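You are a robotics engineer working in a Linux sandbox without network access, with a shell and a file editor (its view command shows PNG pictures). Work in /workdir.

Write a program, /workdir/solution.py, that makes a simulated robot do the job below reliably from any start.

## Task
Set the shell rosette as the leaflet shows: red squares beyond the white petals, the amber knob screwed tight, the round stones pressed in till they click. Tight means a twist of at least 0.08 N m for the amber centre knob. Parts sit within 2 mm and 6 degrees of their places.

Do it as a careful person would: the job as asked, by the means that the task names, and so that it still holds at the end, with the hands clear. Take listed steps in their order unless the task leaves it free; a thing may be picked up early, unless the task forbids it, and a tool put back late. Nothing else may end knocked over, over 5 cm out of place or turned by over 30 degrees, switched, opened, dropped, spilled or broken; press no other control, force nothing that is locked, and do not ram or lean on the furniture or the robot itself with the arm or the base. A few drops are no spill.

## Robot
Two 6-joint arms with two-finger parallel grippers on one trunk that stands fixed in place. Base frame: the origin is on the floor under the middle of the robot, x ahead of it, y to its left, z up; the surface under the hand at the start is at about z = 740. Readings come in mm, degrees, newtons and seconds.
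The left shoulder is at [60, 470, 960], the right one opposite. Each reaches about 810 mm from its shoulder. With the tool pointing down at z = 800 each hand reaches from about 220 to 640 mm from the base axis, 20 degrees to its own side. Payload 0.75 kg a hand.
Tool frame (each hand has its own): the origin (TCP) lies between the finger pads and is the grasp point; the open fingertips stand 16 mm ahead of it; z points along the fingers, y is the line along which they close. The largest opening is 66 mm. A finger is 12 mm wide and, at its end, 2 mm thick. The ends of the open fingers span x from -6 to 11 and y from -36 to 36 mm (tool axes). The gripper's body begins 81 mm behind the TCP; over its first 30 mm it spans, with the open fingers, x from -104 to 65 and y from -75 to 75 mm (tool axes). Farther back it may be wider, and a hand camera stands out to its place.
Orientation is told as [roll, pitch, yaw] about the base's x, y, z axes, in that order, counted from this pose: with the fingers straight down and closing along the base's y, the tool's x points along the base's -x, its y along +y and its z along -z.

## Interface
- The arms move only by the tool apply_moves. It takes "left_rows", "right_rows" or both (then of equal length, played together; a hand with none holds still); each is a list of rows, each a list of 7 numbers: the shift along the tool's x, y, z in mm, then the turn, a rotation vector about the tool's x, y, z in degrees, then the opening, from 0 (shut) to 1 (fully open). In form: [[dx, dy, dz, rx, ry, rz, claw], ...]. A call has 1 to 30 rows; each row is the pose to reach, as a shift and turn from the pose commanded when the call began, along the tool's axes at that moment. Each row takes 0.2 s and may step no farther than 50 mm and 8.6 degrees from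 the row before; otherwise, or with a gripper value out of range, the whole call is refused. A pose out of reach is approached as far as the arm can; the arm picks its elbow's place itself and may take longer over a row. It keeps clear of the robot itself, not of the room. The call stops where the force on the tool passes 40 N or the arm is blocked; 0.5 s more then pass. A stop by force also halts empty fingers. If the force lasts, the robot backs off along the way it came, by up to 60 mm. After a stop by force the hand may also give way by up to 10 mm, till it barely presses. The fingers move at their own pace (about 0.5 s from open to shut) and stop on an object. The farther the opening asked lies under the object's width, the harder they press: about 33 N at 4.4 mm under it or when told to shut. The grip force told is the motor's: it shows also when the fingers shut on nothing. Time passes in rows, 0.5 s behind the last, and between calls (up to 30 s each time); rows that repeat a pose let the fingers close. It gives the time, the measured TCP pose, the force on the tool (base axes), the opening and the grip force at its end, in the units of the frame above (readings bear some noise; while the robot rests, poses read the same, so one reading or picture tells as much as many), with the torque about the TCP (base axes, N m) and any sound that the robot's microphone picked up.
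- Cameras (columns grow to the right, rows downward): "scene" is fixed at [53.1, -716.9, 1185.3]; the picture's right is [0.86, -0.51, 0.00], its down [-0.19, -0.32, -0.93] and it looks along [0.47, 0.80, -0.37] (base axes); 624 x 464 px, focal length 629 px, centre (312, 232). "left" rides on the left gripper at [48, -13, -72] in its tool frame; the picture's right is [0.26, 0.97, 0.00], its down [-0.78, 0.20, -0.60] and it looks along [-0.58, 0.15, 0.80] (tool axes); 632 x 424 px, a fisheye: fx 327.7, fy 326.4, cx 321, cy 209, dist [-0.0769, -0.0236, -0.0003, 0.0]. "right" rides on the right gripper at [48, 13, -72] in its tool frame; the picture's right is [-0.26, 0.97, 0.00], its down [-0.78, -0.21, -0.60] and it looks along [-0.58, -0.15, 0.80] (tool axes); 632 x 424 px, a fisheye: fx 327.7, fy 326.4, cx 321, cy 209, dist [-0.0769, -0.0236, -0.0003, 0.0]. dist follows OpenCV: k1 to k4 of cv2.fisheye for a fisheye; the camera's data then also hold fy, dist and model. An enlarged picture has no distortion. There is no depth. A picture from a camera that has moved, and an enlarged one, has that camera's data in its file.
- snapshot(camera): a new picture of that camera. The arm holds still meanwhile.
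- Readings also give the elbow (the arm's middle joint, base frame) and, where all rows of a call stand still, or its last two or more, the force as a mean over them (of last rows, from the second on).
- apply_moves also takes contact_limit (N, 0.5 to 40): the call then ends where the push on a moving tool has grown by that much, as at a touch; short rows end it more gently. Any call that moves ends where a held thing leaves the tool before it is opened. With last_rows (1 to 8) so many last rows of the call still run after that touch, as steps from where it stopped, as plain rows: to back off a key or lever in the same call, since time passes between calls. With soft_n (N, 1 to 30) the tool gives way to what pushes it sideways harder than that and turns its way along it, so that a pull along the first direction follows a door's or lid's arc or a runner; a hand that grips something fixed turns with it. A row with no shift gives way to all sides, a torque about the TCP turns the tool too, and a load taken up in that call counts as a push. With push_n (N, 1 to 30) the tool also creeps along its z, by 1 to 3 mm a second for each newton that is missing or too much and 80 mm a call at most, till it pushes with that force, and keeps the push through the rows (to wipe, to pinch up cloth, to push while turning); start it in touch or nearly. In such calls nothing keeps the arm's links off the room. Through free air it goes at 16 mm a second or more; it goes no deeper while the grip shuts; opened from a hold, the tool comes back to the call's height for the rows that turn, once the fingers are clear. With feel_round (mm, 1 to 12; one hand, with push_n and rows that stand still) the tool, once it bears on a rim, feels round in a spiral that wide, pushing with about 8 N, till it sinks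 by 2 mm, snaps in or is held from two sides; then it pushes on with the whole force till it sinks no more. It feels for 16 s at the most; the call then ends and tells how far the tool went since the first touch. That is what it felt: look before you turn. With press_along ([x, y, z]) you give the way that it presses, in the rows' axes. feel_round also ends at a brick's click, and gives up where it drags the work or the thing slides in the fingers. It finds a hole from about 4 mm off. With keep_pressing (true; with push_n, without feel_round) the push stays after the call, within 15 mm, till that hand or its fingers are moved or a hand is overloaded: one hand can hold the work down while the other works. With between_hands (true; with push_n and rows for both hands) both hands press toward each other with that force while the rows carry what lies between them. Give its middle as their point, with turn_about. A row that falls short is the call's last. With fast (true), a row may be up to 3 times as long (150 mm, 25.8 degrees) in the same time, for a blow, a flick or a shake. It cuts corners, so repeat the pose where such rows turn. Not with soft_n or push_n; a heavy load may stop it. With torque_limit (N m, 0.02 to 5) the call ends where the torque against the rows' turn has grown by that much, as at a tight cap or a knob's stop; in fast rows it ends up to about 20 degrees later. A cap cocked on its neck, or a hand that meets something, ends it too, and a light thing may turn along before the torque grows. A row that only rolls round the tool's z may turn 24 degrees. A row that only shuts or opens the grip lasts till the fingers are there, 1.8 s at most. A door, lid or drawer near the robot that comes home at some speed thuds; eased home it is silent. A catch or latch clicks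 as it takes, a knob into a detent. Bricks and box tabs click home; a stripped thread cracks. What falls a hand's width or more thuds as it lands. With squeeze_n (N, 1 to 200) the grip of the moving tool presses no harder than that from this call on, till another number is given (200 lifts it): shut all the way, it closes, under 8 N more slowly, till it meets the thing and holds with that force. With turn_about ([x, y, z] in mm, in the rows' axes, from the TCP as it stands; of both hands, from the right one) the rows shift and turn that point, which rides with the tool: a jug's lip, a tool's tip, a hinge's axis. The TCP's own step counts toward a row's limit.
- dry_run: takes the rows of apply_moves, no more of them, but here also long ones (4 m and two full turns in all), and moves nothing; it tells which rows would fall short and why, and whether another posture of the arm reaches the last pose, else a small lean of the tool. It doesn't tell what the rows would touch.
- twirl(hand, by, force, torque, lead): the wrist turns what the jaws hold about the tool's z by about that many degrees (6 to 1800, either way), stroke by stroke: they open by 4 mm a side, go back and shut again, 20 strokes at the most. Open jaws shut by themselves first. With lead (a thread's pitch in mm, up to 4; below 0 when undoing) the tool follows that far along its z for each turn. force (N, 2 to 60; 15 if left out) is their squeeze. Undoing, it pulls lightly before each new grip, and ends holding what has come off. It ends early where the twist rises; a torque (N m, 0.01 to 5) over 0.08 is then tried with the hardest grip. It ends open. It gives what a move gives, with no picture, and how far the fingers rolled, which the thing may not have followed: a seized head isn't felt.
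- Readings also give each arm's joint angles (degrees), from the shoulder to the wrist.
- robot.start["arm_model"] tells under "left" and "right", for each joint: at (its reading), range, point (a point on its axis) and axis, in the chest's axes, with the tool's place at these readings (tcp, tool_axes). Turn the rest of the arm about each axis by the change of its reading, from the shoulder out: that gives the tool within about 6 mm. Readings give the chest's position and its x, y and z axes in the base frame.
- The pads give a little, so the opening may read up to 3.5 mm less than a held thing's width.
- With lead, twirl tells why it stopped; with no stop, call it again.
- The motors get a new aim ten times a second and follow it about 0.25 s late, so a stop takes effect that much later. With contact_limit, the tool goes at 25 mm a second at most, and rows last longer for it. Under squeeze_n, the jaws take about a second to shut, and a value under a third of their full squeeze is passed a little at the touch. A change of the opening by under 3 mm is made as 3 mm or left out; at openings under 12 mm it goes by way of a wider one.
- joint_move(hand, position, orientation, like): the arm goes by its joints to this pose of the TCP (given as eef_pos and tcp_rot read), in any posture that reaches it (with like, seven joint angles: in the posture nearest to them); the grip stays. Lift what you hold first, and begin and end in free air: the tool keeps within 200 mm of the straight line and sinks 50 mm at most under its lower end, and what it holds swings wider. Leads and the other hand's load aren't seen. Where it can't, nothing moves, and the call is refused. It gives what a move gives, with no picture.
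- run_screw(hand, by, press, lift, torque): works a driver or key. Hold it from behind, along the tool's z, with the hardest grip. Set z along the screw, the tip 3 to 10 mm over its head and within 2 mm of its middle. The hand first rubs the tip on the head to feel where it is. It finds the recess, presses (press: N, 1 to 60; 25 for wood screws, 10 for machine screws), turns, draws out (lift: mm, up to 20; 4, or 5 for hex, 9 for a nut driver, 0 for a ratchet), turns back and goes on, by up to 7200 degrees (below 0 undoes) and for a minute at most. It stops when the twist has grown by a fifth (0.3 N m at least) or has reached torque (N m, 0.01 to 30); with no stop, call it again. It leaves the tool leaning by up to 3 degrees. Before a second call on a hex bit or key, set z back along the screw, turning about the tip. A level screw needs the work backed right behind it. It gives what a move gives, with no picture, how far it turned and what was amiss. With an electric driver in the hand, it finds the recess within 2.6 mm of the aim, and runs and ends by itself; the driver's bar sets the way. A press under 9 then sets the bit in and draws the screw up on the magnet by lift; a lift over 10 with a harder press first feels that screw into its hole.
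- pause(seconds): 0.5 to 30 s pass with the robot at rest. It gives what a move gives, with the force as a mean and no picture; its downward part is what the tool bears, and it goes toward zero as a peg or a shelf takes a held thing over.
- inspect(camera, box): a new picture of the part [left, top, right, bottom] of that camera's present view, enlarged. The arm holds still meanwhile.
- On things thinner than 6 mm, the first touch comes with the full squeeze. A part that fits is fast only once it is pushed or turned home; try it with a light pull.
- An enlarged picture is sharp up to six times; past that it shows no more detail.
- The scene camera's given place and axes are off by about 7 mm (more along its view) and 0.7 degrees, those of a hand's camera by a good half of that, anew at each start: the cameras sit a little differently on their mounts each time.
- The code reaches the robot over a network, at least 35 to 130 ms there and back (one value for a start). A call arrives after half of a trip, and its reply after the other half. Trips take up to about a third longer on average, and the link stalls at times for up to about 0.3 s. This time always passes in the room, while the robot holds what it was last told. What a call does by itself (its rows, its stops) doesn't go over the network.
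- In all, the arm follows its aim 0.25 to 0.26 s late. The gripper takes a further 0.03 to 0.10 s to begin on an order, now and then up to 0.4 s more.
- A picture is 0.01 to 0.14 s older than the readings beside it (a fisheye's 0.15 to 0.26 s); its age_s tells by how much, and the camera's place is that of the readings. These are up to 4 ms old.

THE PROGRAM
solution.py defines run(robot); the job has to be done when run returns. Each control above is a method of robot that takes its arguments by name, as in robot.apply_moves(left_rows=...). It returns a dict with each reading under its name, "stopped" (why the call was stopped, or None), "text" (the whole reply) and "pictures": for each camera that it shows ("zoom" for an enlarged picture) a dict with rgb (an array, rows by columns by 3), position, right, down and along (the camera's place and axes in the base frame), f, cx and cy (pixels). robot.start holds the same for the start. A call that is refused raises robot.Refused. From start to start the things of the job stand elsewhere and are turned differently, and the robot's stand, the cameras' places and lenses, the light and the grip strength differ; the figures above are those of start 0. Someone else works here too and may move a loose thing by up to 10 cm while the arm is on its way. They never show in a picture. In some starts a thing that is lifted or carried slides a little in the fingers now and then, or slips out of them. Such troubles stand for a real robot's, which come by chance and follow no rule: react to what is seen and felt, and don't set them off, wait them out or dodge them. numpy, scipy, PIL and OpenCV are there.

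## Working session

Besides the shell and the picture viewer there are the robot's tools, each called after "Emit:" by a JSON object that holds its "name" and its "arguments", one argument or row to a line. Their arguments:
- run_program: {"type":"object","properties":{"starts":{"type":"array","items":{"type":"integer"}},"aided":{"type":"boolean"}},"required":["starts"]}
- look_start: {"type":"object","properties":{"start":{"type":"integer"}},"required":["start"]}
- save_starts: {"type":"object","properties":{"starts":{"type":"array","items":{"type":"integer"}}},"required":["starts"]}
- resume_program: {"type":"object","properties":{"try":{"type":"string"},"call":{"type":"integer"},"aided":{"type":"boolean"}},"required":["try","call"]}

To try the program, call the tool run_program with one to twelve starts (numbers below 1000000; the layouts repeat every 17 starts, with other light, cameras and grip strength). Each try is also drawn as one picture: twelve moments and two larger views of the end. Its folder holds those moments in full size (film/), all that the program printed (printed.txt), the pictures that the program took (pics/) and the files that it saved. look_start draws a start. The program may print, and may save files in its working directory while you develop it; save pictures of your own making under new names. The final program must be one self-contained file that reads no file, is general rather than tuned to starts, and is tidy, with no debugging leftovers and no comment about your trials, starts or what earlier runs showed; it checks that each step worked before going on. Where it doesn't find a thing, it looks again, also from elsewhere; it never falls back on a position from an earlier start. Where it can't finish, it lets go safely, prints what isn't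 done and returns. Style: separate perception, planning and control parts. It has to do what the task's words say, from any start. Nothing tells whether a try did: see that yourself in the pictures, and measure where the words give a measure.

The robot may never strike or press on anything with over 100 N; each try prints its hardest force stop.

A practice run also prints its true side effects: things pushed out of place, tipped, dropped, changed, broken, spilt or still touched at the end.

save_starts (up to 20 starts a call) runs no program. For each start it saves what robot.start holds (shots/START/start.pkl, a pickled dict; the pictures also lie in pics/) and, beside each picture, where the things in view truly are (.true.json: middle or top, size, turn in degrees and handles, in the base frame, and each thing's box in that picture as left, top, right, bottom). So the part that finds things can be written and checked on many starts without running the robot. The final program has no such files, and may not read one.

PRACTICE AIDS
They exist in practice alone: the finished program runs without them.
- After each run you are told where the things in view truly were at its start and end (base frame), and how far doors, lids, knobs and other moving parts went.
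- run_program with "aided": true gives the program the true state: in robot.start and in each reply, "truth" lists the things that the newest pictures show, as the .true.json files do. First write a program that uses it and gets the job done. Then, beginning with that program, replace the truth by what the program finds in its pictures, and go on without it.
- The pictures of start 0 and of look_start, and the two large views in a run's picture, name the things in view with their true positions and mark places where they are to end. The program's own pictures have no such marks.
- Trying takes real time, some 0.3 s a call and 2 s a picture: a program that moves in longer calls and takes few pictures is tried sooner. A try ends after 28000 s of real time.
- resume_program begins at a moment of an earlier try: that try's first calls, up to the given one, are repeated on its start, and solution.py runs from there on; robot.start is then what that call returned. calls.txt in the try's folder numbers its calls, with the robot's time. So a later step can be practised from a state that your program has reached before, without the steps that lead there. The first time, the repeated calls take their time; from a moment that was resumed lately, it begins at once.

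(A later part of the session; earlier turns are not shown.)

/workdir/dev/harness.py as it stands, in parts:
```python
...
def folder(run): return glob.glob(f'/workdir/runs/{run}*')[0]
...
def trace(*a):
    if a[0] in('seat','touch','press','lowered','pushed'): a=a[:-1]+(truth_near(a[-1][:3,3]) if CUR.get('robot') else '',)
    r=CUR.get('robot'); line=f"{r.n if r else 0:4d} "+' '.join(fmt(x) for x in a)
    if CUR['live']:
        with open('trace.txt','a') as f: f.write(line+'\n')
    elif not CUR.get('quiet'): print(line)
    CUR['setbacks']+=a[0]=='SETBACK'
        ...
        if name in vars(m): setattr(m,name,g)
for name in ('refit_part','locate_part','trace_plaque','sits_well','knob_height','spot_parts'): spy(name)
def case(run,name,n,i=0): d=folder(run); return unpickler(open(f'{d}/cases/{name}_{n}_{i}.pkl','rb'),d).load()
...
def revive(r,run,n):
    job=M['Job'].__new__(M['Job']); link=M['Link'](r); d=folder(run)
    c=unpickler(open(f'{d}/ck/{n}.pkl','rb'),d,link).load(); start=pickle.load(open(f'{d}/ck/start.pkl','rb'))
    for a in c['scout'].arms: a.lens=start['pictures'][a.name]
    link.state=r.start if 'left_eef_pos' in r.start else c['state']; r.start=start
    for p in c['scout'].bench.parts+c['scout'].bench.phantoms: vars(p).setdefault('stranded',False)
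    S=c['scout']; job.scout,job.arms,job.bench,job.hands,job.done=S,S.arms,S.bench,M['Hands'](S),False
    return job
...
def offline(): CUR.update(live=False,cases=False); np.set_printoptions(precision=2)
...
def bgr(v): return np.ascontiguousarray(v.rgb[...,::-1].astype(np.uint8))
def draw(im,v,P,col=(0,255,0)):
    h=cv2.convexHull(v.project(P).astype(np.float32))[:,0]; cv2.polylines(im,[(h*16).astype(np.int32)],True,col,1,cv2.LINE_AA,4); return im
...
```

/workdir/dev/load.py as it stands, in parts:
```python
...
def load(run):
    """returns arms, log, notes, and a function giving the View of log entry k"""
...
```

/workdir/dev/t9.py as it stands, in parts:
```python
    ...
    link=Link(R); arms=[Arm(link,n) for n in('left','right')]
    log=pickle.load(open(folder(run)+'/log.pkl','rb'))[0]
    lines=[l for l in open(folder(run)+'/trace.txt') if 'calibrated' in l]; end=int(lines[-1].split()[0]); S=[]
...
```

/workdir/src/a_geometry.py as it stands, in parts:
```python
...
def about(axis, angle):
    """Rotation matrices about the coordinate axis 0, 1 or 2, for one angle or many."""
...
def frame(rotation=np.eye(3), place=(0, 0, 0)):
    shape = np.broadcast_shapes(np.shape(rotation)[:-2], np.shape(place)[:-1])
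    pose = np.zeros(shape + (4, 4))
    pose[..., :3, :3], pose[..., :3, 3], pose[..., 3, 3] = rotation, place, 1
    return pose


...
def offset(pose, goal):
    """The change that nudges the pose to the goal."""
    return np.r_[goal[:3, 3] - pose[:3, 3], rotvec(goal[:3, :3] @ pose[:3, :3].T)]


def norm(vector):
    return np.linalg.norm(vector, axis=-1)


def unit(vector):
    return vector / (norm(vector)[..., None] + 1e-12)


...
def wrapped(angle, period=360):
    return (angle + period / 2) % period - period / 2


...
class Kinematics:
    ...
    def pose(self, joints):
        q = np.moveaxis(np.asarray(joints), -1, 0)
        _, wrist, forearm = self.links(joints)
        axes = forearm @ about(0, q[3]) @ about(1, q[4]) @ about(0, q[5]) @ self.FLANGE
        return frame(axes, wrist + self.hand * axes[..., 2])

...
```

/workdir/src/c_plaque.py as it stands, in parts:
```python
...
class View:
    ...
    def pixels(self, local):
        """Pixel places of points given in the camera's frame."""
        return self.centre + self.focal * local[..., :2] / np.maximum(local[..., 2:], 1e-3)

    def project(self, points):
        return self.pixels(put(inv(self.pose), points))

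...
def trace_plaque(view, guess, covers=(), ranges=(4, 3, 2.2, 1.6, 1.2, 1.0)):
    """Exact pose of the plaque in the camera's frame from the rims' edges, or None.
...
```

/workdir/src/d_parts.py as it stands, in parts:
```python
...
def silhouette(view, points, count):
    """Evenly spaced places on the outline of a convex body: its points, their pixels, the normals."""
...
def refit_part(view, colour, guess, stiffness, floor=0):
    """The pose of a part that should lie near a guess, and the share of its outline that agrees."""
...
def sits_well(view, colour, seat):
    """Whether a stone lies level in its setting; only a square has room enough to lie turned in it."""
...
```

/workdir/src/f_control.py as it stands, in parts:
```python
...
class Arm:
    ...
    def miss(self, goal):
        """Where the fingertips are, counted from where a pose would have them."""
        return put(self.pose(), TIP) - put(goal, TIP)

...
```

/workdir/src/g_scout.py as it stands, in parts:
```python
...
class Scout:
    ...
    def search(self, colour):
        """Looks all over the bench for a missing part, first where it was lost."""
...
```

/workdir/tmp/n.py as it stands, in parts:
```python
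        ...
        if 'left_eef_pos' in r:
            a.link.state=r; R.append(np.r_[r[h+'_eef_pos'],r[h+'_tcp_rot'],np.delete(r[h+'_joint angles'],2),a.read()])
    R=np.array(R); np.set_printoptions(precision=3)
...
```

View /workdir/tmp/a.png

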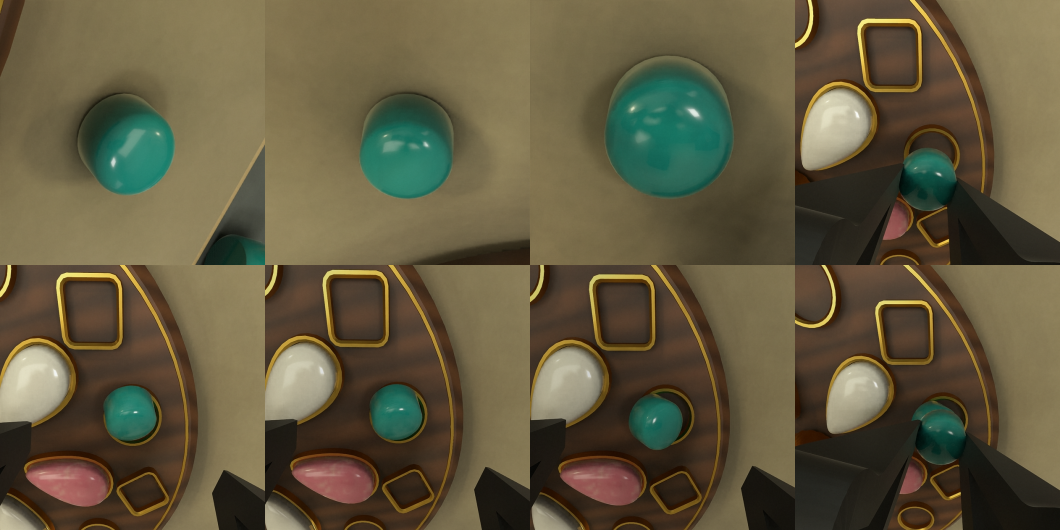

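```bash
cd /workdir; cat > dev/t10.py <<'E'
from harness import *
globals().update({k:v for k,v in M.items() if not k.startswith('__')})
offline()
ims=[]
for spec in sys.argv[1:]:
    run,ns=spec.split(':')
    for n in map(int,ns.split(',')):
        (v,colour,seat),_=case(run,'sits_well',n); im=bgr(v); sh=SHAPES[colour]
        print(n,sits_well(v,colour,seat))
        c=v.project(put(seat,sh.middle)); r=(sh.radius+6)*v.focal/norm(v.pose[:3,3]-seat[:3,3])
        raw=im.copy(); draw(im,v,put(seat,sh.corners),(0,0,255))
        f=lambda im:cv2.warpAffine(im,np.array([[150/r,0,150-c[0]*150/r],[0,150/r,150-c[1]*150/r]]),(300,300),flags=cv2.INTER_CUBIC)
        ims.append(np.vstack([f(raw),f(im)]))
while len(ims)>4 and len(ims)%4: ims.append(0*ims[0])
cv2.imwrite('tmp/a.png',np.vstack([np.hstack(ims[i:i+4]) for i in range(0,len(ims),4)]))
E
grep -h "seat teal" runs/026_start*/trace.txt | cut -c1-100 | head -70; python3 dev/t10.py 026_start6:476,507,528,550
```

```text
 793 seat teal [0.2 -0.1 1.0 -0.1 0.2 -0.1] 0.82 TRUE z 779 tilt 0
 834 seat teal [0.4 0.1 1.2 -0.1 0.4 -0.1] 0.69 TRUE z 780 tilt 6
 866 seat teal [0.2 -0.1 0.9 0.3 0.1 0.1] 0.72 TRUE z 779 tilt 0
 896 seat teal [0.4 -0.2 1.3 -0.0 0.4 -0.2] 0.82 
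 933 seat teal [-0.0 0.3 1.0 -0.2 0.2 0.1] 0.68 
1018 seat teal [0.3 -0.2 0.9 0.3 0.3 0.0] 0.79 
1313 seat teal [0.1 -0.1 0.4 -0.4 0.1 0.2] 0.58 
1313 seat teal [-0.3 -0.1 0.4 -0.4 -0.6 0.0] 0.53 TRUE z 777 tilt 0
1313 seat teal [-0.9 0.1 0.0 -0.0 -1.0 0.0] 0.12 
1318 seat teal [0.5 0.6 0.6 -0.5 0.4 0.1] 0.37 
1318 seat teal [0.1 -0.1 0.5 0.1 0.2 0.1] 0.69 
1318 seat teal [-0.5 0.2 0.5 -0.5 -0.6 -0.1] 0.39 TRUE z 777 tilt 0
1318 seat teal [0.0 0.0 0.0 0.0 0.0 0.0] 0 TRUE z 777 tilt 0
1323 seat teal [-0.1 -0.1 1.0 -0.2 -0.3 0.1] 0.37 TRUE z 777 tilt 0
 681 seat teal [0.2 0.3 1.1 0.1 -0.1 0.1] 0.71 TRUE z 779 tilt 0
 708 seat teal [0.1 0.0 1.2 -0.1 0.2 -0.0] 0.76 TRUE z 779 tilt 0
 752 seat teal [0.3 -0.2 1.0 0.1 0.3 0.0] 0.80 
 780 seat teal [0.2 0.1 1.0 -0.1 0.2 0.2] 0.81 
 814 seat teal [0.0 -0.0 1.1 -0.2 -0.0 0.1] 0.82 
 869 seat teal [0.3 0.3 1.8 -1.3 0.5 -0.1] 0.61 TRUE z 780 tilt 6
1068 seat teal [-0.3 0.0 0.8 -0.0 -0.3 -0.1] 0.31 
1068 seat teal [0.1 0.1 0.2 -0.3 0.0 0.0] 0.76 TRUE z 777 tilt 0
1068 seat teal [0.3 0.0 0.3 0.3 0.4 -0.1] 0.81 
1068 seat teal [0.3 0.1 0.3 -0.5 -0.2 0.1] 0.94 TRUE z 777 tilt 0
1068 seat teal [0.1 -0.1 0.4 0.4 0.2 -0.1] 0.59 
1070 seat teal [-0.0 -0.0 0.2 -0.1 -0.1 0.1] 0.57 TRUE z 777 tilt 0
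 565 seat teal [0.1 0.1 1.1 0.1 0.0 0.1] 0.79 
 589 seat teal [0.2 -0.3 1.1 0.8 0.1 0.3] 0.74 TRUE z 780 tilt 6
 615 seat teal [0.1 -0.1 1.0 0.2 0.1 0.1] 0.76 TRUE z 779 tilt 0
 647 seat teal [0.2 -0.1 1.2 -0.1 0.2 -0.0] 0.81 
 675 seat teal [0.0 -0.1 0.9 0.1 0.2 -0.1] 0.81 TRUE z 779 tilt 0
 710 seat teal [0.1 -0.1 1.1 0.0 0.3 -0.2] 0.75 TRUE z 779 tilt 0
 742 seat teal [0.2 0.0 1.1 0.0 0.2 -0.0] 0.75 
1070 seat teal [0.0 -0.8 0.0 0.9 -0.3 0.1] 0.38 
1070 seat teal [0.2 -0.0 0.3 -0.1 0.2 -0.0] 0.53 
1070 seat teal [-1.0 0.4 -0.1 -0.3 -0.8 -0.1] 0.17 TRUE z 777 tilt 0
1072 seat teal [0.3 -0.7 0.6 0.6 0.3 -0.0] 0.38 TRUE z 777 tilt 0
1072 seat teal [-0.0 -0.0 0.2 0.2 0.0 0.1] 0.64 
1072 seat teal [-0.4 0.3 0.5 -0.5 -0.4 -0.0] 0.42 TRUE z 777 tilt 0
1072 seat teal [0.0 -0.0 0.4 0.1 -0.2 0.0] 0.56 TRUE z 777 tilt 0
 483 seat teal [0.3 -0.3 1.1 0.3 0.3 0.2] 0.76 
 515 seat teal [0.2 0.2 1.1 -0.3 0.3 0.1] 0.77 TRUE z 779 tilt 0
 545 seat teal [0.2 -0.0 1.1 0.1 0.3 -0.3] 0.71 TRUE z 779 tilt 0
 633 seat teal [0.2 -0.1 1.3 -0.3 0.3 -0.0] 0.80 TRUE z 779 tilt 0
 669 seat teal [0.1 0.0 1.3 -0.3 -0.0 0.0] 0.81 
 704 seat teal [0.4 -0.2 1.1 0.2 0.4 0.1] 0.82 
 920 seat teal [0.1 -0.1 0.4 0.3 -0.3 0.0] 0.74 TRUE z 777 tilt 0
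 920 seat teal [0.2 -0.0 0.7 -0.5 0.4 0.1] 0.66 TRUE z 777 tilt 0
 920 seat teal [-0.8 -0.3 0.4 0.3 -0.8 -0.1] 0.57 TRUE z 777 tilt 0
 920 seat teal [0.4 -0.1 0.3 0.1 0.4 0.0] 0.45 
 920 seat teal [-0.4 0.1 0.4 -0.0 -0.5 0.0] 0.37 
 920 seat teal [0.2 -0.1 0.6 0.6 -0.2 -0.0] 0.80 
 476 seat teal [-0.9 -0.8 0.3 0.4 -0.3 -0.1] 0.31 
 507 seat teal [-0.8 -0.8 0.3 0.3 -0.3 -0.1] 0.44 
 528 seat teal [-0.8 -0.6 0.5 0.3 -0.2 0.1] 0.44 
 550 seat teal [0.2 -3.3 0.8 2.8 -0.2 -0.0] 0.30 
 676 seat teal [-0.0 0.1 1.0 0.1 0.1 -0.2] 0.79 
 740 seat teal [0.1 -0.2 0.8 0.3 0.2 0.0] 0.66 TRUE z 779 tilt 0
 776 seat teal [0.2 -0.1 1.0 -0.0 0.3 -0.1] 0.83 
 809 seat teal [0.2 0.0 0.9 0.1 0.2 -0.1] 0.82 TRUE z 779 tilt 0
 835 seat teal [0.2 -0.0 0.9 0.3 0.2 0.1] 0.75 TRUE z 779 tilt 0
 866 seat teal [0.2 -0.2 1.0 0.0 0.4 0.1] 0.81 
 917 seat teal [0.3 -0.3 1.0 0.2 0.2 0.1] 0.73 
1189 seat teal [-0.3 0.2 0.5 -0.6 -0.4 -0.1] 0.39 
1189 seat teal [0.8 0.2 -0.0 -0.2 0.9 0.1] 0.32 
1189 seat teal [-0.0 0.0 0.2 0.1 -0.1 -0.2] 0.59 TRUE z 777 tilt 0
1189 seat teal [0.0 -0.1 0.2 0.1 0.0 0.0] 0.67 
1191 seat teal [-0.1 -0.9 0.0 0.8 -0.1 0.1] 0.15 TRUE z 777 tilt 0
1193 seat teal [0.0 -0.1 0.9 0.3 0.1 -0.2] 0.38 TRUE z 777 tilt 0
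1193 seat teal [0.1 -0.1 0.4 -0.1 0.1 0.1] 0.47 TRUE z 777 tilt 0
   0 seat teal [-0.9 -0.8 0.3 0.4 -0.3 -0.1] 0.31 
476 True
   0 seat teal [-0.8 -0.8 0.3 0.3 -0.3 -0.1] 0.44 
507 True
   0 seat teal [-0.8 -0.6 0.5 0.3 -0.2 0.1] 0.44 
528 True
   0 seat teal [0.2 -3.3 0.8 2.8 -0.2 -0.0] 0.30 
550 False
```

View /workdir/tmp/a.png

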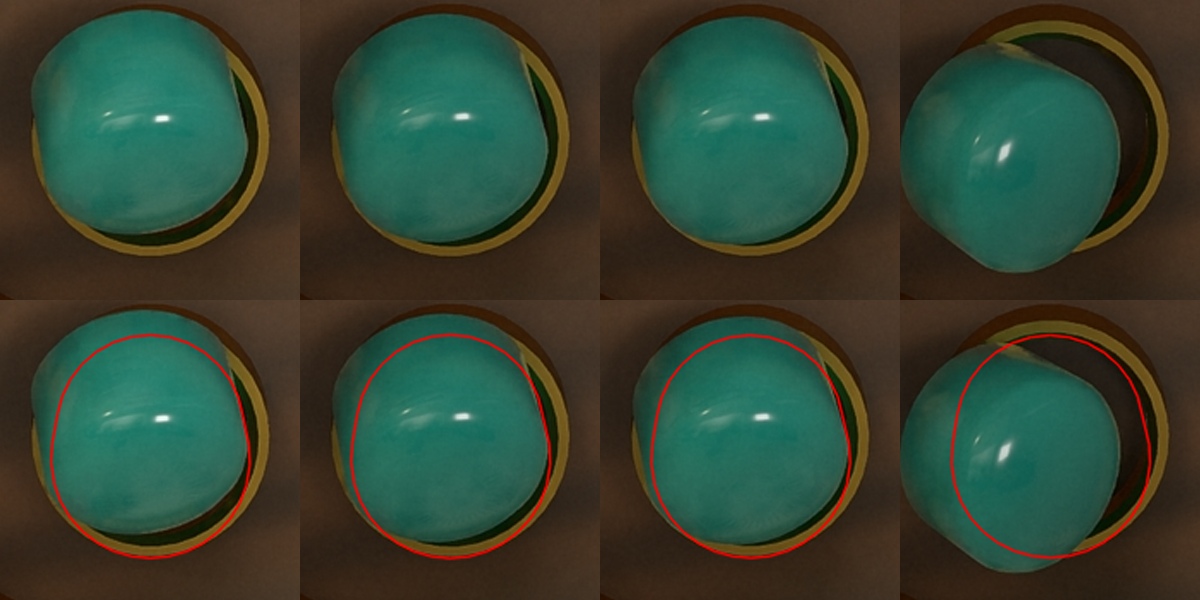

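```bash
cd /workdir; sed -n '/^ 455 /,/^ 474 /p' runs/026_start6/trace.txt; cat > dev/t11.py <<'E'
from harness import *
globals().update({k:v for k,v in M.items() if not k.startswith('__')})
offline(); ims=[]
for spec in sys.argv[1:]:
    run,ns=spec.split(':')
    for n in map(int,ns.split(',')):
        a,k=case(run,'refit_part',n); v=a[0]; sh=SHAPES[a[1]]; pose,share=refit_part(*a,**k); im=bgr(v); print(n,share,offset(a[2],pose))
        Z=600/(2*(sh.radius+14)*v.focal/norm(v.pose[:3,3]-pose[:3,3])); c=v.project(put(pose,sh.middle))
        im=cv2.warpAffine(im,np.array([[Z,0,300-c[0]*Z],[0,Z,340-c[1]*Z]]),(600,600),flags=cv2.INTER_CUBIC); T=lambda p:(p-c)*Z+[300,340]
        im=np.clip(im*1.4,0,255).astype(np.uint8)
        for p in T(silhouette(v,put(pose,sh.corners),60)[1]): cv2.circle(im,tuple(p.round().astype(int)),1,(0,0,255),-1)
        if os.path.exists(f'{folder(run)}/cases/trace_plaque_{n}_0.pkl'):
            b,k=case(run,'trace_plaque',n); local=trace_plaque(*b,**k)
            if local is not None:
                for p in T(v.pixels(put(local,RIM))): cv2.circle(im,tuple(p.round().astype(int)),1,(0,255,0),-1)
        ims.append(im)
while len(ims)%2: ims.append(0*ims[0])
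cv2.imwrite('tmp/a.png',np.vstack([np.hstack(ims[i:i+2]) for i in range(0,len(ims),2)]))
E
python3 dev/t11.py 026_start6:458,466
cat > dev/s1.py <<'E'
import sys,glob,re,numpy as np
rows=[]
for f in sorted(sum([glob.glob(f'runs/{p}*/trace.txt') for p in sys.argv[1:]],[])):
    col=None; cur=[]
    for l in open(f):
        w=l.split()
        if w[1]=='====' and w[2] not in('press','drag'): col=w[2]; cur=[]; tilt=None
        if w[1]=='plan': tilt=w[-1]
        if w[1] in('lowered','pushed'):
            m=re.search(r'\[(.*?)\] (\S+)(.*)',l); cur.append(w[1][0]+m[1].split()[2]+(m[3].replace(' TRUE z 7','@').replace(' tilt ','/').strip()))
        if w[1] in('touch','knob','SETBACK','seat') and cur:
            rows.append((col,f[5:-10],w[0],tilt,' '.join(cur),' '.join(w[1:])[:80])); cur=[]
for c in('amber','white','pink','teal','red','blue'):
    R=[r for r in rows if r[0]==c]; print(c,len(R),'retried',sum(r[4].count('l')>1 for r in R))
    last=[float(re.match(r'.(-?[\d.]+)',r[4].split()[-1])[1]) for r in R]; print('   last z',np.sort(last))
    for r in R:
        if r[4].count('l')>1: print('   ',*r[1:])
E
python3 dev/s1.py 026
```

```text
 455 shut 19.10 20.90 [-0.1 -0.6 0.1]
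 458 in hand [1.2 -0.2 -0.8 -0.0 0.2 -0.0] 0.95
 458 plaque [1.5 1.2 0.1 -0.6 0.2 -0.1]
 462 settled 3 [0.3 -0.4 0.0] -1.38
 463 lowered [0.1 -0.1 4.4] 9.20 
 464 pushed [-0.0 0.0 4.3] 9.40 
 466 in hand [-0.7 0.0 0.4 0.0 -0.9 0.0] 0.91
 466 plaque [0.2 -0.1 0.3 -0.6 0.2 0.0]
 470 settled 4 [-0.2 0.5 0.0] -2.01
 471 lowered [0.7 0.5 3.9] 8.50 
 472 pushed [0.5 0.7 3.8] 7.90 
 474 ==== press left 0.00
458 0.9534592930327352 [-1.13  0.44  0.77  0.1   0.17 -0.  ]
466 0.9068048398538245 [ 0.61 -0.33 -0.4  -0.45 -0.75 -0.  ]
amber 7 retried 1
   last z [5.4 5.7 6.2 6.3 6.5 7.  7.2]
    026_start14 169 0.00 l8.7 p8.3 l5.7 knob [-0.0 -0.0 5.7] 0.53
white 21 retried 7
   last z [0.2 0.5 0.6 0.8 1.3 1.5 1.6 1.6 1.8 1.8 1.9 2.  2.1 2.1 2.2 2.4 2.4 2.5
 2.6 3.  3.5]
    026_start0 488 0.00 l6.2@82/2 p5.3@81/4 l5.2@80/7 p5.2@80/7 l6.0@82/5 p5.3@82/5 l5.0@81/3 p4.9@81/4 l5.9@81/4 p2.4@78/3 seat white [0.3 0.2 1.1 1.1 0.0 -5.0] 0.57 TRUE z 777 tilt 0
    026_start12 423 10.00 l6.1@82/0 p6.0@82/0 l4.9@81/1 p2.1@79/4 seat white [1.2 -0.3 0.8 1.0 2.1 -5.1] 0.41 TRUE z 779 tilt 5
    026_start12 458 0.00 l6.1@82/1 p5.8@82/0 l1.6@79/4 seat white [0.5 -0.2 1.0 1.8 0.1 -2.4] 0.36 TRUE z 777 tilt 0
    026_start14 334 10.00 l5.9@82/0 p5.8@82/0 l5.4@82/1 p5.3@82/1 l3.5@80/0 p0.2@77/0 seat white [0.7 0.3 0.9 1.0 1.1 -5.2] 0.48 TRUE z 777 tilt 0
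    026_start4 326 10.00 l6.7@83/2 p6.3@82/2 l2.8@80/4 p2.1@79/5 seat white [0.2 0.9 1.8 -0.3 -0.1 -0.6] 0.47 TRUE z 779 tilt 5
    026_start4 362 10.00 l5.6@82/1 p5.3@81/3 l5.2@81/4 p4.1@80/8 l0.6@77/0 seat white [-0.1 -0.3 0.7 -0.4 -2.4 -2.2] 0.54 TRUE z 777 tilt 0
    026_start8 351 0.00 l5.8@82/1 p5.9@82/1 l5.2@82/1 p4.0@80/8 l5.6@81/8 p5.1 l5.6@81/5 p5.7@81/5 l5.5@82/3 p5.0 l0.5 seat white [0.6 0.2 1.0 0.9 0.9 -5.2] 0.45 TRUE z 777 tilt 0
pink 21 retried 4
   last z [0.8 1.1 1.2 1.2 1.4 1.4 1.4 1.5 1.6 1.6 1.6 1.6 1.6 1.8 2.  2.1 2.2 2.3
 2.3 2.3 2.4]
    026_start12 619 0.00 l6.9@82/0 p4.5@80/1 l6.7@82/1 p6.7@82/1 l2.1@78/1 seat pink [0.1 -0.5 1.4 1.1 -1.3 -3.3] 0.37 TRUE z 777 tilt 0
    026_start14 474 0.00 l5.9@82/1 p5.9@82/1 l4.9@81/0 p1.6@78/0 seat pink [-0.6 -0.1 0.9 -0.1 -0.8 -3.0] 0.64 TRUE z 777 tilt 0
    026_start14 534 10.00 l6.0@82/1 p5.2@81/4 l5.2@81/4 p1.1@78/2 seat pink [0.5 1.0 0.9 -1.9 1.6 -6.3] 0.46 TRUE z 777 tilt 0
    026_start9 590 10.00 l6.6@82/1 p5.5@80/8 l5.8@80/8 p4.8@79/6 l6.4@82/2 p1.6@77/1 seat pink [0.3 1.0 0.7 -0.9 2.0 -6.2] 0.41 TRUE z 777 tilt 0
teal 41 retried 5
   last z [-0.1  0.7  0.7  0.9  1.1  1.2  1.2  1.4  1.4  1.4  1.5  1.5  1.6  1.6
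  1.7  1.7  1.8  1.8  1.9  1.9  2.2  2.2  2.2  2.2  2.3  2.4  2.7  2.8
  2.8  2.9  2.9  3.   3.   3.2  3.3  3.3  3.4  3.8  8.  15.1 15.3]
    026_start0 834 0.00 l5.2@82/2 p4.9@82/4 l4.9@82/5 p2.7@80/7 seat teal [0.4 0.1 1.2 -0.1 0.4 -0.1] 0.69 TRUE z 780 tilt 6
    026_start4 583 20.00 l5.4 p5.0 l7.9 p8.0 SETBACK the teal round stone can't be set as it is held
    026_start4 633 0.00 l5.6@82/2 p4.0@80/3 l5.6@82/2 p5.5@82/4 l2.8@80/5 p2.8@80/5 seat teal [0.2 -0.1 1.3 -0.3 0.3 -0.0] 0.80 TRUE z 779 tilt 0
    026_start6 476 0.00 l4.4 p4.3 l3.9 p3.8 seat teal [-0.9 -0.8 0.3 0.4 -0.3 -0.1] 0.31
    026_start6 599 0.00 l13.4@92/16 p13.4@92/16 l15.4@92/14 p15.3@92/15 SETBACK the teal round stone sits badly in the fingers
red 18 retried 1
   last z [-0.4  0.1  0.3  0.5  0.6  0.7  1.   1.2  1.2  1.3  1.3  1.8  1.8  1.9
  1.9  2.1  2.2  3.7]
    026_start0 1122 10.00 l4.9@82/1 p4.6@82/1 l5.9@83/3 p0.6@78/1 seat red [-0.4 -0.6 0.2 0.8 -0.1 0.6] 0.78 TRUE z 777 tilt 0
blue 20 retried 3
   last z [0.1 0.4 0.4 0.6 0.7 0.7 0.9 0.9 1.  1.  1.  1.1 1.2 1.3 1.5 2.2 2.5 2.8
 4.8 6. ]
    026_start0 1253 0.00 l6.0@82/0 p6.1@82/1 l1.1@77/1 seat blue [-0.2 -0.1 0.3 0.3 0.3 0.2] 0.84 TRUE z 777 tilt 0
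    026_start0 1291 30.00 l6.7@83/6 p5.0@82/1 l0.6@78/0 seat blue [0.0 -0.2 0.5 0.6 0.6 -0.3] 0.84 TRUE z 777 tilt 0
    026_start8 1052 10.00 l5.6@82/1 p5.5@82/1 l2.8@80/1 p2.8@80/1 seat blue [0.4 -0.9 0.2 0.9 0.9 0.6] 0.67 TRUE z 777 tilt 0
```

View /workdir/tmp/a.png

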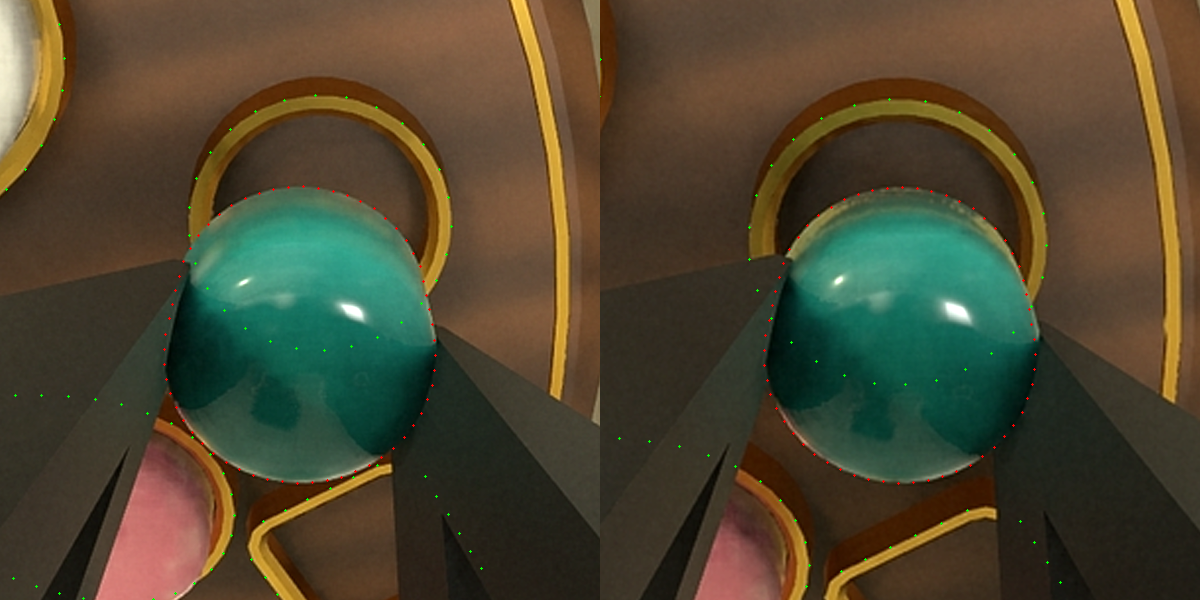

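```bash
cd /workdir; cat > dev/s2.py <<'E'
from harness import *
import re
globals().update({k:v for k,v in M.items() if not k.startswith('__')})
np.set_printoptions(precision=2)
rows=[]
for d in sorted(sum([glob.glob(f'runs/{p}*') for p in sys.argv[1:]],[])):
    if not os.path.exists(d+'/log.pkl'): continue
    log=pickle.load(open(d+'/log.pkl','rb'))[0]; k=0
    for l in open(d+'/trace.txt'):
        w=l.split()
        if w[1]=='====' and w[2] not in('press','drag'): col=w[2]; k=0
        if w[1]=='plan': arm=w[2]; tilt=float(w[-1])
        if w[1]=='in': hand=np.array(re.search(r'\[(.*?)\]',l)[1].split(),float)
        if w[1]=='lowered' and col!='amber':
            n=int(w[0]); k+=1; miss=np.array(re.search(r'\[(.*?)\]',l)[1].split(),float); a,b=log[n-1][2],log[n][2]
            T=a.get('truth') or []; P=[t for t in T if 'plaque' in t['name']]; e=np.array(a[arm+'_eef_pos'])
            C=[t for t in T if t['name'].startswith(col) and t['centre'][2]>781 and norm((t['centre']-e)[:2])<25]
            if not P or not C: continue
            t=C[0]; p=frame(about(2,P[0]['yaw']),P[0]['centre']); c=np.array(t['centre'])+np.array(b[arm+'_eef_pos'])-e
            r,a0={'white':(42.6,30),'pink':(42.6,30),'teal':(76,0),'red':(82,30),'blue':(82,30)}[col]
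            S=put(p,r*about(2,a0+60*np.arange(6))[...,0]); i=norm((S-c)[:,:2]).argmin(); err=(c-S[i]-miss)*[1,1,0]
            ro,pi,ya=a[arm+'_tcp_rot']; R=about(2,ya)@about(1,pi)@about(0,ro)@DOWN; X=unit(R[:,0]*[1,1,0]); Y=np.cross(-EZ,X)
            out=unit((S[i]-p[:3,3])*[1,1,0]); dy=wrapped(t['yaw']-P[0]['yaw']-a0-60*i+45*(col in('red','blue')),90 if col in('red','blue') else 360)
            rows.append((d[5:],n,col,arm,k,err@X,err@Y,dy,round(out@X),miss[2],t['tilt'],tilt,c[2]-777-miss[2],hand))
for g in(('white','pink'),('teal',),('red','blue')):
  for arm in('left','right'):
    for o in((1,-1) if 'white' in g else (None,)):
        R=[r for r in rows if r[2] in g and r[3]==arm and r[4]==1 and (o is None or r[8]==o)]
        if R:
            A=np.array([r[5:8]+(r[12],) for r in R]); print(g,arm,o,len(R),'mean',A.mean(0),'sd',A.std(0),'fail',sum(r[9]>4.2 for r in R))
if os.environ.get('V'):
  for r in rows:
    if r[2] in os.environ['V']: print(*[f'{x:.1f}' if isinstance(x,float) else x for x in r])
E
V=white,pink python3 dev/s2.py 026 024
```

```text
Traceback (most recent call last):
  File "/workdir/dev/s2.py", line 16, in <module>
    T=a.get('truth') or []; P=[t for t in T if 'plaque' in t['name']]; e=np.array(a[arm+'_eef_pos'])
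                                                                                  ~^^^^^^^^^^^^^^^^
KeyError: 'left_eef_pos'
```

```bash
cd /workdir; sed -i "s/a,b=log\[n-1\]\[2\],log\[n\]\[2\]/a,b=log[n-1-(log[n-1][0]=='inspect')][2],log[n][2]/" dev/s2.py; V=white,pink python3 dev/s2.py 026 024
```

```text
('white', 'pink') left 1 25 mean [-0.32  0.31  0.36 -1.02] sd [1.33 1.26 0.79 0.38] fail 8
('white', 'pink') left -1 30 mean [-0.97  0.34  0.1  -1.16] sd [1.06 1.14 0.75 0.52] fail 17
('white', 'pink') right 1 1 mean [-0.42 -1.06  0.   -0.5 ] sd [0. 0. 0. 0.] fail 0
('teal',) left None 21 mean [-0.15  0.23  3.71 -0.1 ] sd [  0.56   1.04 108.63   0.58] fail 8
('teal',) right None 2 mean [  0.24  -0.12 -22.     0.8 ] sd [ 0.18  0.22 26.    0.2 ] fail 0
('red', 'blue') left None 1 mean [ 0.75 -0.8   0.    0.2 ] sd [0. 0. 0. 0.] fail 0
('red', 'blue') right None 43 mean [-0.67 -0.08 -0.09 -0.3 ] sd [0.77 0.51 0.42 0.72] fail 11
024_start1 349 white left 1 0.2 1.5 2.0 1 7.1 0 0.0 -1.6 [-2.2  0.2 -0.6  0.  -0.6 -0.2]
024_start1 354 white left 2 0.2 1.9 2.0 1 5.3 1 0.0 0.4 [-0.1  0.  -0.   0.  -0.9 -0.2]
024_start1 408 white left 1 -1.1 0.5 1.0 -1 4.9 0 20.0 -0.3 [-0.8 -0.2 -0.2 -0.  -0.9 -0.1]
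024_start1 432 white left 1 0.8 1.3 1.0 -1 3.5 1 10.0 -1.8 [-0.7 -0.1 -0.8  0.  -0.6 -0.1]
024_start1 484 white right 1 -0.4 -1.1 0.0 1 4.1 1 10.0 -0.5 [-0.8  0.  -0.9 -0.   0.1  0.2]
024_start1 507 pink left 1 -0.8 1.3 1.0 -1 3.4 0 30.0 -1.2 [-0.8 -0.2 -0.1 -0.  -0.3 -0.1]
024_start1 527 pink left 1 -1.0 -0.9 0.0 1 2.6 1 10.0 -1.5 [-0.3 -0.1 -0.9 -0.   0.9  0.1]
024_start1 558 pink left 1 -1.0 -0.7 1.0 -1 2.6 1 0.0 -0.2 [-1.8 -0.2 -1.5  0.  -1.4 -0.1]
024_start5 301 white left 1 1.5 1.5 1.0 1 3.0 0 10.0 -1.2 [-0.4  0.1 -0.1  0.   0.3 -0.1]
024_start5 341 white left 1 1.3 1.2 1.0 -1 5.9 1 0.0 -0.9 [-0.6 -0.1 -0.5  0.  -0.9 -0.1]
024_start5 351 white left 2 1.6 1.1 1.0 -1 2.9 1 0.0 -0.2 [ 0.2  0.  -0.3  0.   0.7 -0. ]
024_start5 374 white left 1 -1.0 -0.3 0.0 -1 6.3 1 10.0 -1.3 [-0.2  0.  -1.8  0.  -0.1  0.1]
024_start5 395 pink left 1 -0.5 0.6 1.0 1 3.2 1 0.0 -1.4 [-0.3 -0.  -0.5 -0.   0.8 -0. ]
024_start5 419 pink left 1 -1.2 -0.7 0.0 -1 2.1 0 0.0 -1.2 [-1.8 -0.1 -0.2  0.   0.4  0. ]
024_start5 443 pink left 1 0.0 1.4 0.0 -1 3.9 1 10.0 -1.4 [-2.2 -0.2  0.2  0.   0.  -0.1]
024_start5 449 pink left 2 -1.2 1.4 0.0 -1 5.7 2 10.0 -0.3 [ 0.1  0.  -0.5  0.   1.9  0. ]
024_start5 532 pink left 1 -0.1 1.1 2.0 -1 2.1 2 10.0 -0.5 [-1.4 -0.3 -0.4 -0.  -2.5 -0.2]
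026_start0 330 white left 1 -0.3 -1.0 1.0 1 1.3 0 0.0 -1.2 [ 2.2 -0.  -0.   0.  -0.7 -0.2]
026_start0 447 white left 1 -1.4 -1.3 0.0 -1 6.2 1 0.0 -1.8 [-0.7 -0.2 -0.6  0.   0.5  0.1]
026_start0 454 white left 2 -2.7 -1.3 0.0 -1 5.2 4 0.0 -1.9 [-0.2 -0.2 -0.3  0.  -1.5 -0. ]
026_start0 463 white left 3 -3.8 -2.0 0.0 -1 6.0 6 0.0 -0.7 [-0.3  0.  -0.   0.  -1.6 -0. ]
026_start0 473 white left 4 -3.8 -0.6 0.0 -1 5.0 4 0.0 -1.2 [-0.1  0.   0.1  0.  -0.6  0. ]
026_start0 483 white left 5 -2.1 -0.3 0.0 -1 5.9 4 0.0 -1.6 [-0.3  0.   0.1  0.  -1.1 -0. ]
026_start0 522 white left 1 -0.9 0.2 0.0 -1 6.4 1 0.0 -1.6 [ 0.7 -0.2 -0.8  0.   0.5  0.1]
026_start0 548 pink left 1 -1.4 -1.2 -1.0 -1 1.2 2 10.0 -0.5 [ 1.1 -0.2 -1.   0.   0.   0.1]
026_start0 631 pink left 1 -0.5 1.0 0.0 1 3.5 2 0.0 -0.3 [-0.7  0.  -0.4  0.   0.4 -0.2]
026_start0 762 pink left 1 -2.0 -0.5 0.0 1 3.8 2 0.0 -1.7 [-0.1 -0.2 -0.7 -0.   1.1 -0.1]
026_start12 408 white left 1 1.0 2.4 1.0 -1 6.1 1 10.0 -0.5 [-0.6 -0.2 -0.6  0.  -0.6 -0.1]
026_start12 418 white left 2 1.1 1.9 1.0 -1 4.9 0 10.0 -0.1 [-0.2  0.1 -0.   0.  -0.1 -0.1]
026_start12 446 white left 1 0.3 2.3 2.0 1 6.1 2 0.0 -1.2 [-2.7  0.2 -0.9  0.  -1.5 -0.2]
026_start12 454 white left 2 0.0 1.9 1.0 1 1.6 1 0.0 -0.3 [-0.1 -0.1 -0.5  0.  -1.3 -0.2]
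026_start12 505 white left 1 -0.9 0.8 0.0 -1 4.9 1 10.0 -1.1 [ 0.7 -0.2  0.1  0.  -0.6 -0.1]
026_start12 569 pink left 1 0.1 0.1 -1.0 1 1.8 2 0.0 -0.8 [-1.2 -0.2 -1.9 -0.   1.3  0.3]
026_start12 596 pink left 1 2.3 1.3 -1.0 1 6.9 2 0.0 -1.4 [ 0.2 -0.3 -0.6 -0.   1.8  0.2]
026_start12 606 pink left 2 2.6 1.8 0.0 1 6.7 1 0.0 -1.1 [ 0.3  0.1  0.  -0.   0.9  0.1]
026_start12 615 pink left 3 1.5 1.5 0.0 1 2.1 1 0.0 -1.3 [ 0.1  0.1  0.1 -0.   0.5  0.1]
026_start12 650 pink left 1 0.1 1.8 0.0 -1 6.4 2 20.0 -1.4 [ 0.3 -0.  -1.5  0.   2.4  0.1]
026_start14 309 white left 1 0.3 2.8 0.0 -1 5.9 1 10.0 -0.5 [ 1.1 -0.1 -0.1  0.   0.6 -0. ]
026_start14 319 white left 2 -0.4 2.9 0.0 -1 5.4 2 10.0 0.2 [ 0.1 -0.  -0.1  0.   0.9  0. ]
026_start14 368 white left 1 -1.5 2.3 -1.0 1 6.0 2 0.0 -0.7 [-1.8 -0.3 -0.4 -0.   1.8  0.2]
026_start14 402 white left 1 -2.0 -0.2 -1.0 -1 2.0 3 10.0 -1.3 [-0.8 -0.1 -0.6  0.   1.9  0.1]
026_start14 433 pink left 1 -1.3 -0.5 0.0 1 1.2 2 0.0 -0.5 [-0.1 -0.2 -0.4 -0.   1.   0.1]
026_start14 461 pink left 1 0.6 -0.8 -1.0 -1 5.9 1 0.0 -1.0 [0.2 0.  0.1 0.  1.1 0.2]
026_start14 469 pink left 2 -0.3 -1.3 -1.0 -1 4.9 1 0.0 -1.3 [ 0.6 -0.4 -0.7  0.  -1.1 -0.1]
026_start14 522 pink left 1 -2.2 1.1 0.0 -1 6.0 3 10.0 -2.0 [-2.5 -0.1  0.1  0.   1.1  0. ]
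026_start14 529 pink left 2 -0.9 1.1 -1.0 -1 5.2 4 10.0 -1.1 [-0.2  0.2 -0.7 -0.   0.5  0.1]
026_start4 284 white left 1 0.7 0.6 0.0 1 1.6 1 0.0 -1.4 [-1.8  0.1 -0.5  0.   1.1 -0.1]
026_start4 311 white left 1 -0.5 -1.4 0.0 1 6.7 2 10.0 -0.7 [-2.3 -0.1 -0.7 -0.   0.4 -0. ]
026_start4 321 white left 2 -0.9 -2.5 0.0 1 2.8 3 10.0 -0.3 [-0.1 -0.1 -0.3 -0.  -1.   0. ]
026_start4 348 white left 1 2.5 -2.4 1.0 1 5.6 1 10.0 -1.4 [ 0.4  0.1  0.2  0.  -0.5 -0.1]
026_start4 352 white left 2 2.7 -1.2 0.0 1 5.2 4 10.0 -0.8 [ 0.5 -0.   0.7  0.   3.  -0. ]
026_start4 358 white left 3 2.7 -1.3 0.0 1 0.6 3 10.0 -1.0 [ 0.7  0.   0.2 -0.   3.2  0. ]
026_start4 383 pink left 1 -0.9 -0.7 0.0 1 2.3 1 0.0 -1.4 [-1.   0.1 -2.  -0.   0.9 -0. ]
026_start4 413 pink left 1 -0.7 -1.5 1.0 -1 4.9 1 0.0 -1.1 [-0.5 -0.1 -0.1  0.  -0.7 -0.1]
026_start4 449 pink left 1 -1.7 0.5 -1.0 -1 2.4 3 10.0 -2.4 [ 1.1  0.1 -1.8  0.   2.2  0.2]
026_start6 278 white left 1 -2.3 1.0 0.0 -1 6.2 1 0.0 -1.2 [-0.9 -0.3  0.2  0.  -0.9 -0.1]
026_start6 313 white left 1 -1.7 -0.3 0.0 -1 2.5 2 10.0 -1.7 [-0.1 -0.2 -0.7  0.   1.3  0. ]
026_start6 340 white left 1 -1.1 -0.0 1.0 1 3.2 1 0.0 -0.6 [ 0.7  0.1  0.3  0.  -0.4 -0.2]
026_start6 375 pink left 1 -0.5 1.0 0.0 -1 1.6 1 0.0 -1.1 [ 0.4 -0.2  0.2  0.  -0.4  0.1]
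026_start6 404 pink left 1 -0.3 0.3 0.0 1 2.2 1 0.0 -0.9 [-1.2 -0.1 -0.1  0.   1.2 -0.1]
026_start6 432 pink left 1 -0.0 2.9 1.0 1 1.6 1 10.0 -0.7 [ 1.1  0.1  0.6  0.   0.4 -0.2]
026_start8 301 white left 1 -2.9 -1.8 0.0 -1 5.8 0 0.0 -0.7 [ 2.  -0.1  0.   0.   0.2  0.1]
026_start8 309 white left 2 -2.6 -1.4 0.0 -1 5.2 1 0.0 -0.4 [ 0.1 -0.1 -0.3  0.   0.5  0. ]
026_start8 319 white left 3 -2.6 -2.1 0.0 -1 5.6 9 0.0 -2.0 [-0.8 -0.1 -0.2  0.  -3.  -0.1]
026_start8 329 white left 4 -4.8 -1.1 0.0 -1 5.6 6 0.0 -1.7 [-0.2 -0.   0.2  0.  -1.7 -0.1]
026_start8 337 white left 5 -2.8 -0.6 0.0 -1 5.5 3 0.0 -1.2 [-0.2  0.1  0.3  0.  -1.1 -0. ]
026_start8 347 white left 6 -2.4 -1.7 -1.0 -1 0.5 5 0.0 -0.9 [-0.5  0.1  0.   0.  -1.3 -0. ]
026_start8 428 white left 1 -0.8 -1.6 1.0 1 4.8 0 0.0 -0.8 [ 0.2  0.1  0.4  0.   0.  -0.2]
026_start8 461 white left 1 -3.6 0.1 0.0 1 4.0 1 10.0 -0.7 [ 0.4  0.   0.2  0.   0.2 -0.2]
026_start8 545 pink left 1 -2.4 -1.2 0.0 -1 5.4 2 10.0 -0.8 [-0.7 -0.2 -0.1  0.   0.8  0. ]
026_start8 600 pink left 1 -0.8 0.4 0.0 1 3.7 2 0.0 -0.8 [ 0.8 -0.2 -0.4 -0.   1.9  0.2]
026_start8 702 pink left 1 -2.2 0.7 0.0 -1 0.8 1 0.0 -0.7 [ 0.6 -0.1 -0.8 -0.  -0.1 -0. ]
026_start9 305 white left 1 -1.9 1.2 0.0 1 6.5 2 0.0 -1.2 [ 0.8 -0.3 -1.2 -0.   2.   0.2]
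026_start9 341 white left 1 1.6 -0.4 0.0 1 4.0 1 0.0 -0.6 [ 1.8 -0.2 -1.9 -0.   0.4 -0.1]
026_start9 400 white left 1 -1.8 0.2 -1.0 -1 6.3 2 10.0 -1.7 [-2.4 -0.3 -1.2  0.   0.9  0.1]
026_start9 445 pink left 1 -1.3 0.3 -1.0 -1 2.0 2 0.0 -1.5 [ 0.6 -0.2 -0.9  0.   1.3  0.2]
026_start9 476 pink left 1 -0.4 1.0 1.0 1 1.4 0 0.0 -0.9 [ 0.2 -0.2 -0.9 -0.  -0.  -0.1]
026_start9 572 pink left 1 -1.6 0.4 0.0 -1 6.6 1 10.0 -1.4 [-0.5 -0.2 -0.9  0.   0.3  0. ]
026_start9 579 pink left 2 -1.7 0.6 0.0 -1 5.8 8 10.0 -2.8 [-0.5 -0.2 -0.3  0.  -4.  -0.1]
026_start9 585 pink left 3 -0.9 0.2 0.0 -1 6.4 1 10.0 -2.2 [-0.2  0.1  0.2  0.   0.4 -0. ]
```

```bash
cd /workdir; sed -n '/^ 29[0-9] shut/,/^ 334 /p' runs/026_start14/trace.txt | head -30;  grep -B4 "^ 408 lowered" runs/026_start12/trace.txt;  grep -B4 "^ 348 lowered" runs/026_start4/trace.txt; grep -B4 "^ 301 lowered" runs/026_start8/trace.txt
```

```text
 398 shut 20.70 22.40 [0.5 -1.1 0.2]
 401 in hand [-0.6 -0.2 -0.6 0.0 -0.6 -0.1] 0.74
 401 plaque [1.4 -0.1 -1.3 -0.4 0.0 0.1]
 407 settled 5 [-0.4 0.0 0.0] 1.57
 408 lowered [0.3 0.1 6.1] 11.20 TRUE z 782 tilt 0
 339 shut 20.50 22.40 [-0.5 -0.4 -0.4]
 343 in hand [0.4 0.1 0.2 0.0 -0.5 -0.1] 0.87
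 343 plaque [0.4 1.4 -0.1 -0.3 0.1 -0.0]
 347 settled 3 [-0.2 0.0 0.0] 0.45
 348 lowered [0.4 -0.1 5.6] 9.10 TRUE z 782 tilt 1
 290 shut 20.60 22.40 [-0.9 -0.6 -0.9]
 293 in hand [2.0 -0.1 0.0 0.0 0.2 0.1] 0.86
 293 plaque [-1.5 -1.8 -0.2 0.2 -0.1 0.1]
 300 unsettled [-0.6 1.5 0.0] -2.27
 301 lowered [-0.6 1.9 5.8] 15.50 TRUE z 782 tilt 1
```

```bash
cd /workdir; grep -B4 -A8 "^ 309 lowered" runs/026_start14/trace.txt; python3 dev/t11.py 026_start14:304 026_start12:401 026_start4:343 026_start8:293
```

```text
 301 shut 20.60 22.40 [0.2 -0.2 0.5]
 304 in hand [1.1 -0.1 -0.1 0.0 0.6 -0.0] 0.88
 304 plaque [2.5 -1.1 -0.7 -0.1 0.2 -1.0]
 308 settled 3 [0.3 -0.1 0.0] -2.47
 309 lowered [0.8 -0.7 5.9] 10.10 TRUE z 782 tilt 0
 310 pushed [0.2 -0.0 5.8] 7.40 TRUE z 782 tilt 0
 312 in hand [0.1 -0.0 -0.1 0.0 0.9 0.0] 0.97
 312 plaque [0.2 0.1 -0.0 -0.1 0.1 0.0]
 318 unsettled [0.4 -0.3 0.0] 3.73
 319 lowered [1.6 -2.0 5.4] 6.30 TRUE z 782 tilt 1
 320 pushed [1.5 -1.7 5.3] 11.20 TRUE z 782 tilt 1
 322 in hand [-0.0 0.0 -0.1 0.0 0.1 -0.0] 0.96
 322 plaque [0.0 -0.0 0.0 -0.1 0.1 0.0]
304 0.8769338148644156 [ 0.39  1.   -0.05  0.56 -0.28  0.01]
401 0.7415692836321931 [-0.49 -0.31  0.74 -0.5   0.35  0.12]
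343 0.8715471904119125 [ 0.39  0.01 -0.1  -0.09  0.5   0.14]
293 0.8605398118423194 [ 0.73  1.91  0.    0.24 -0.08 -0.08]
```

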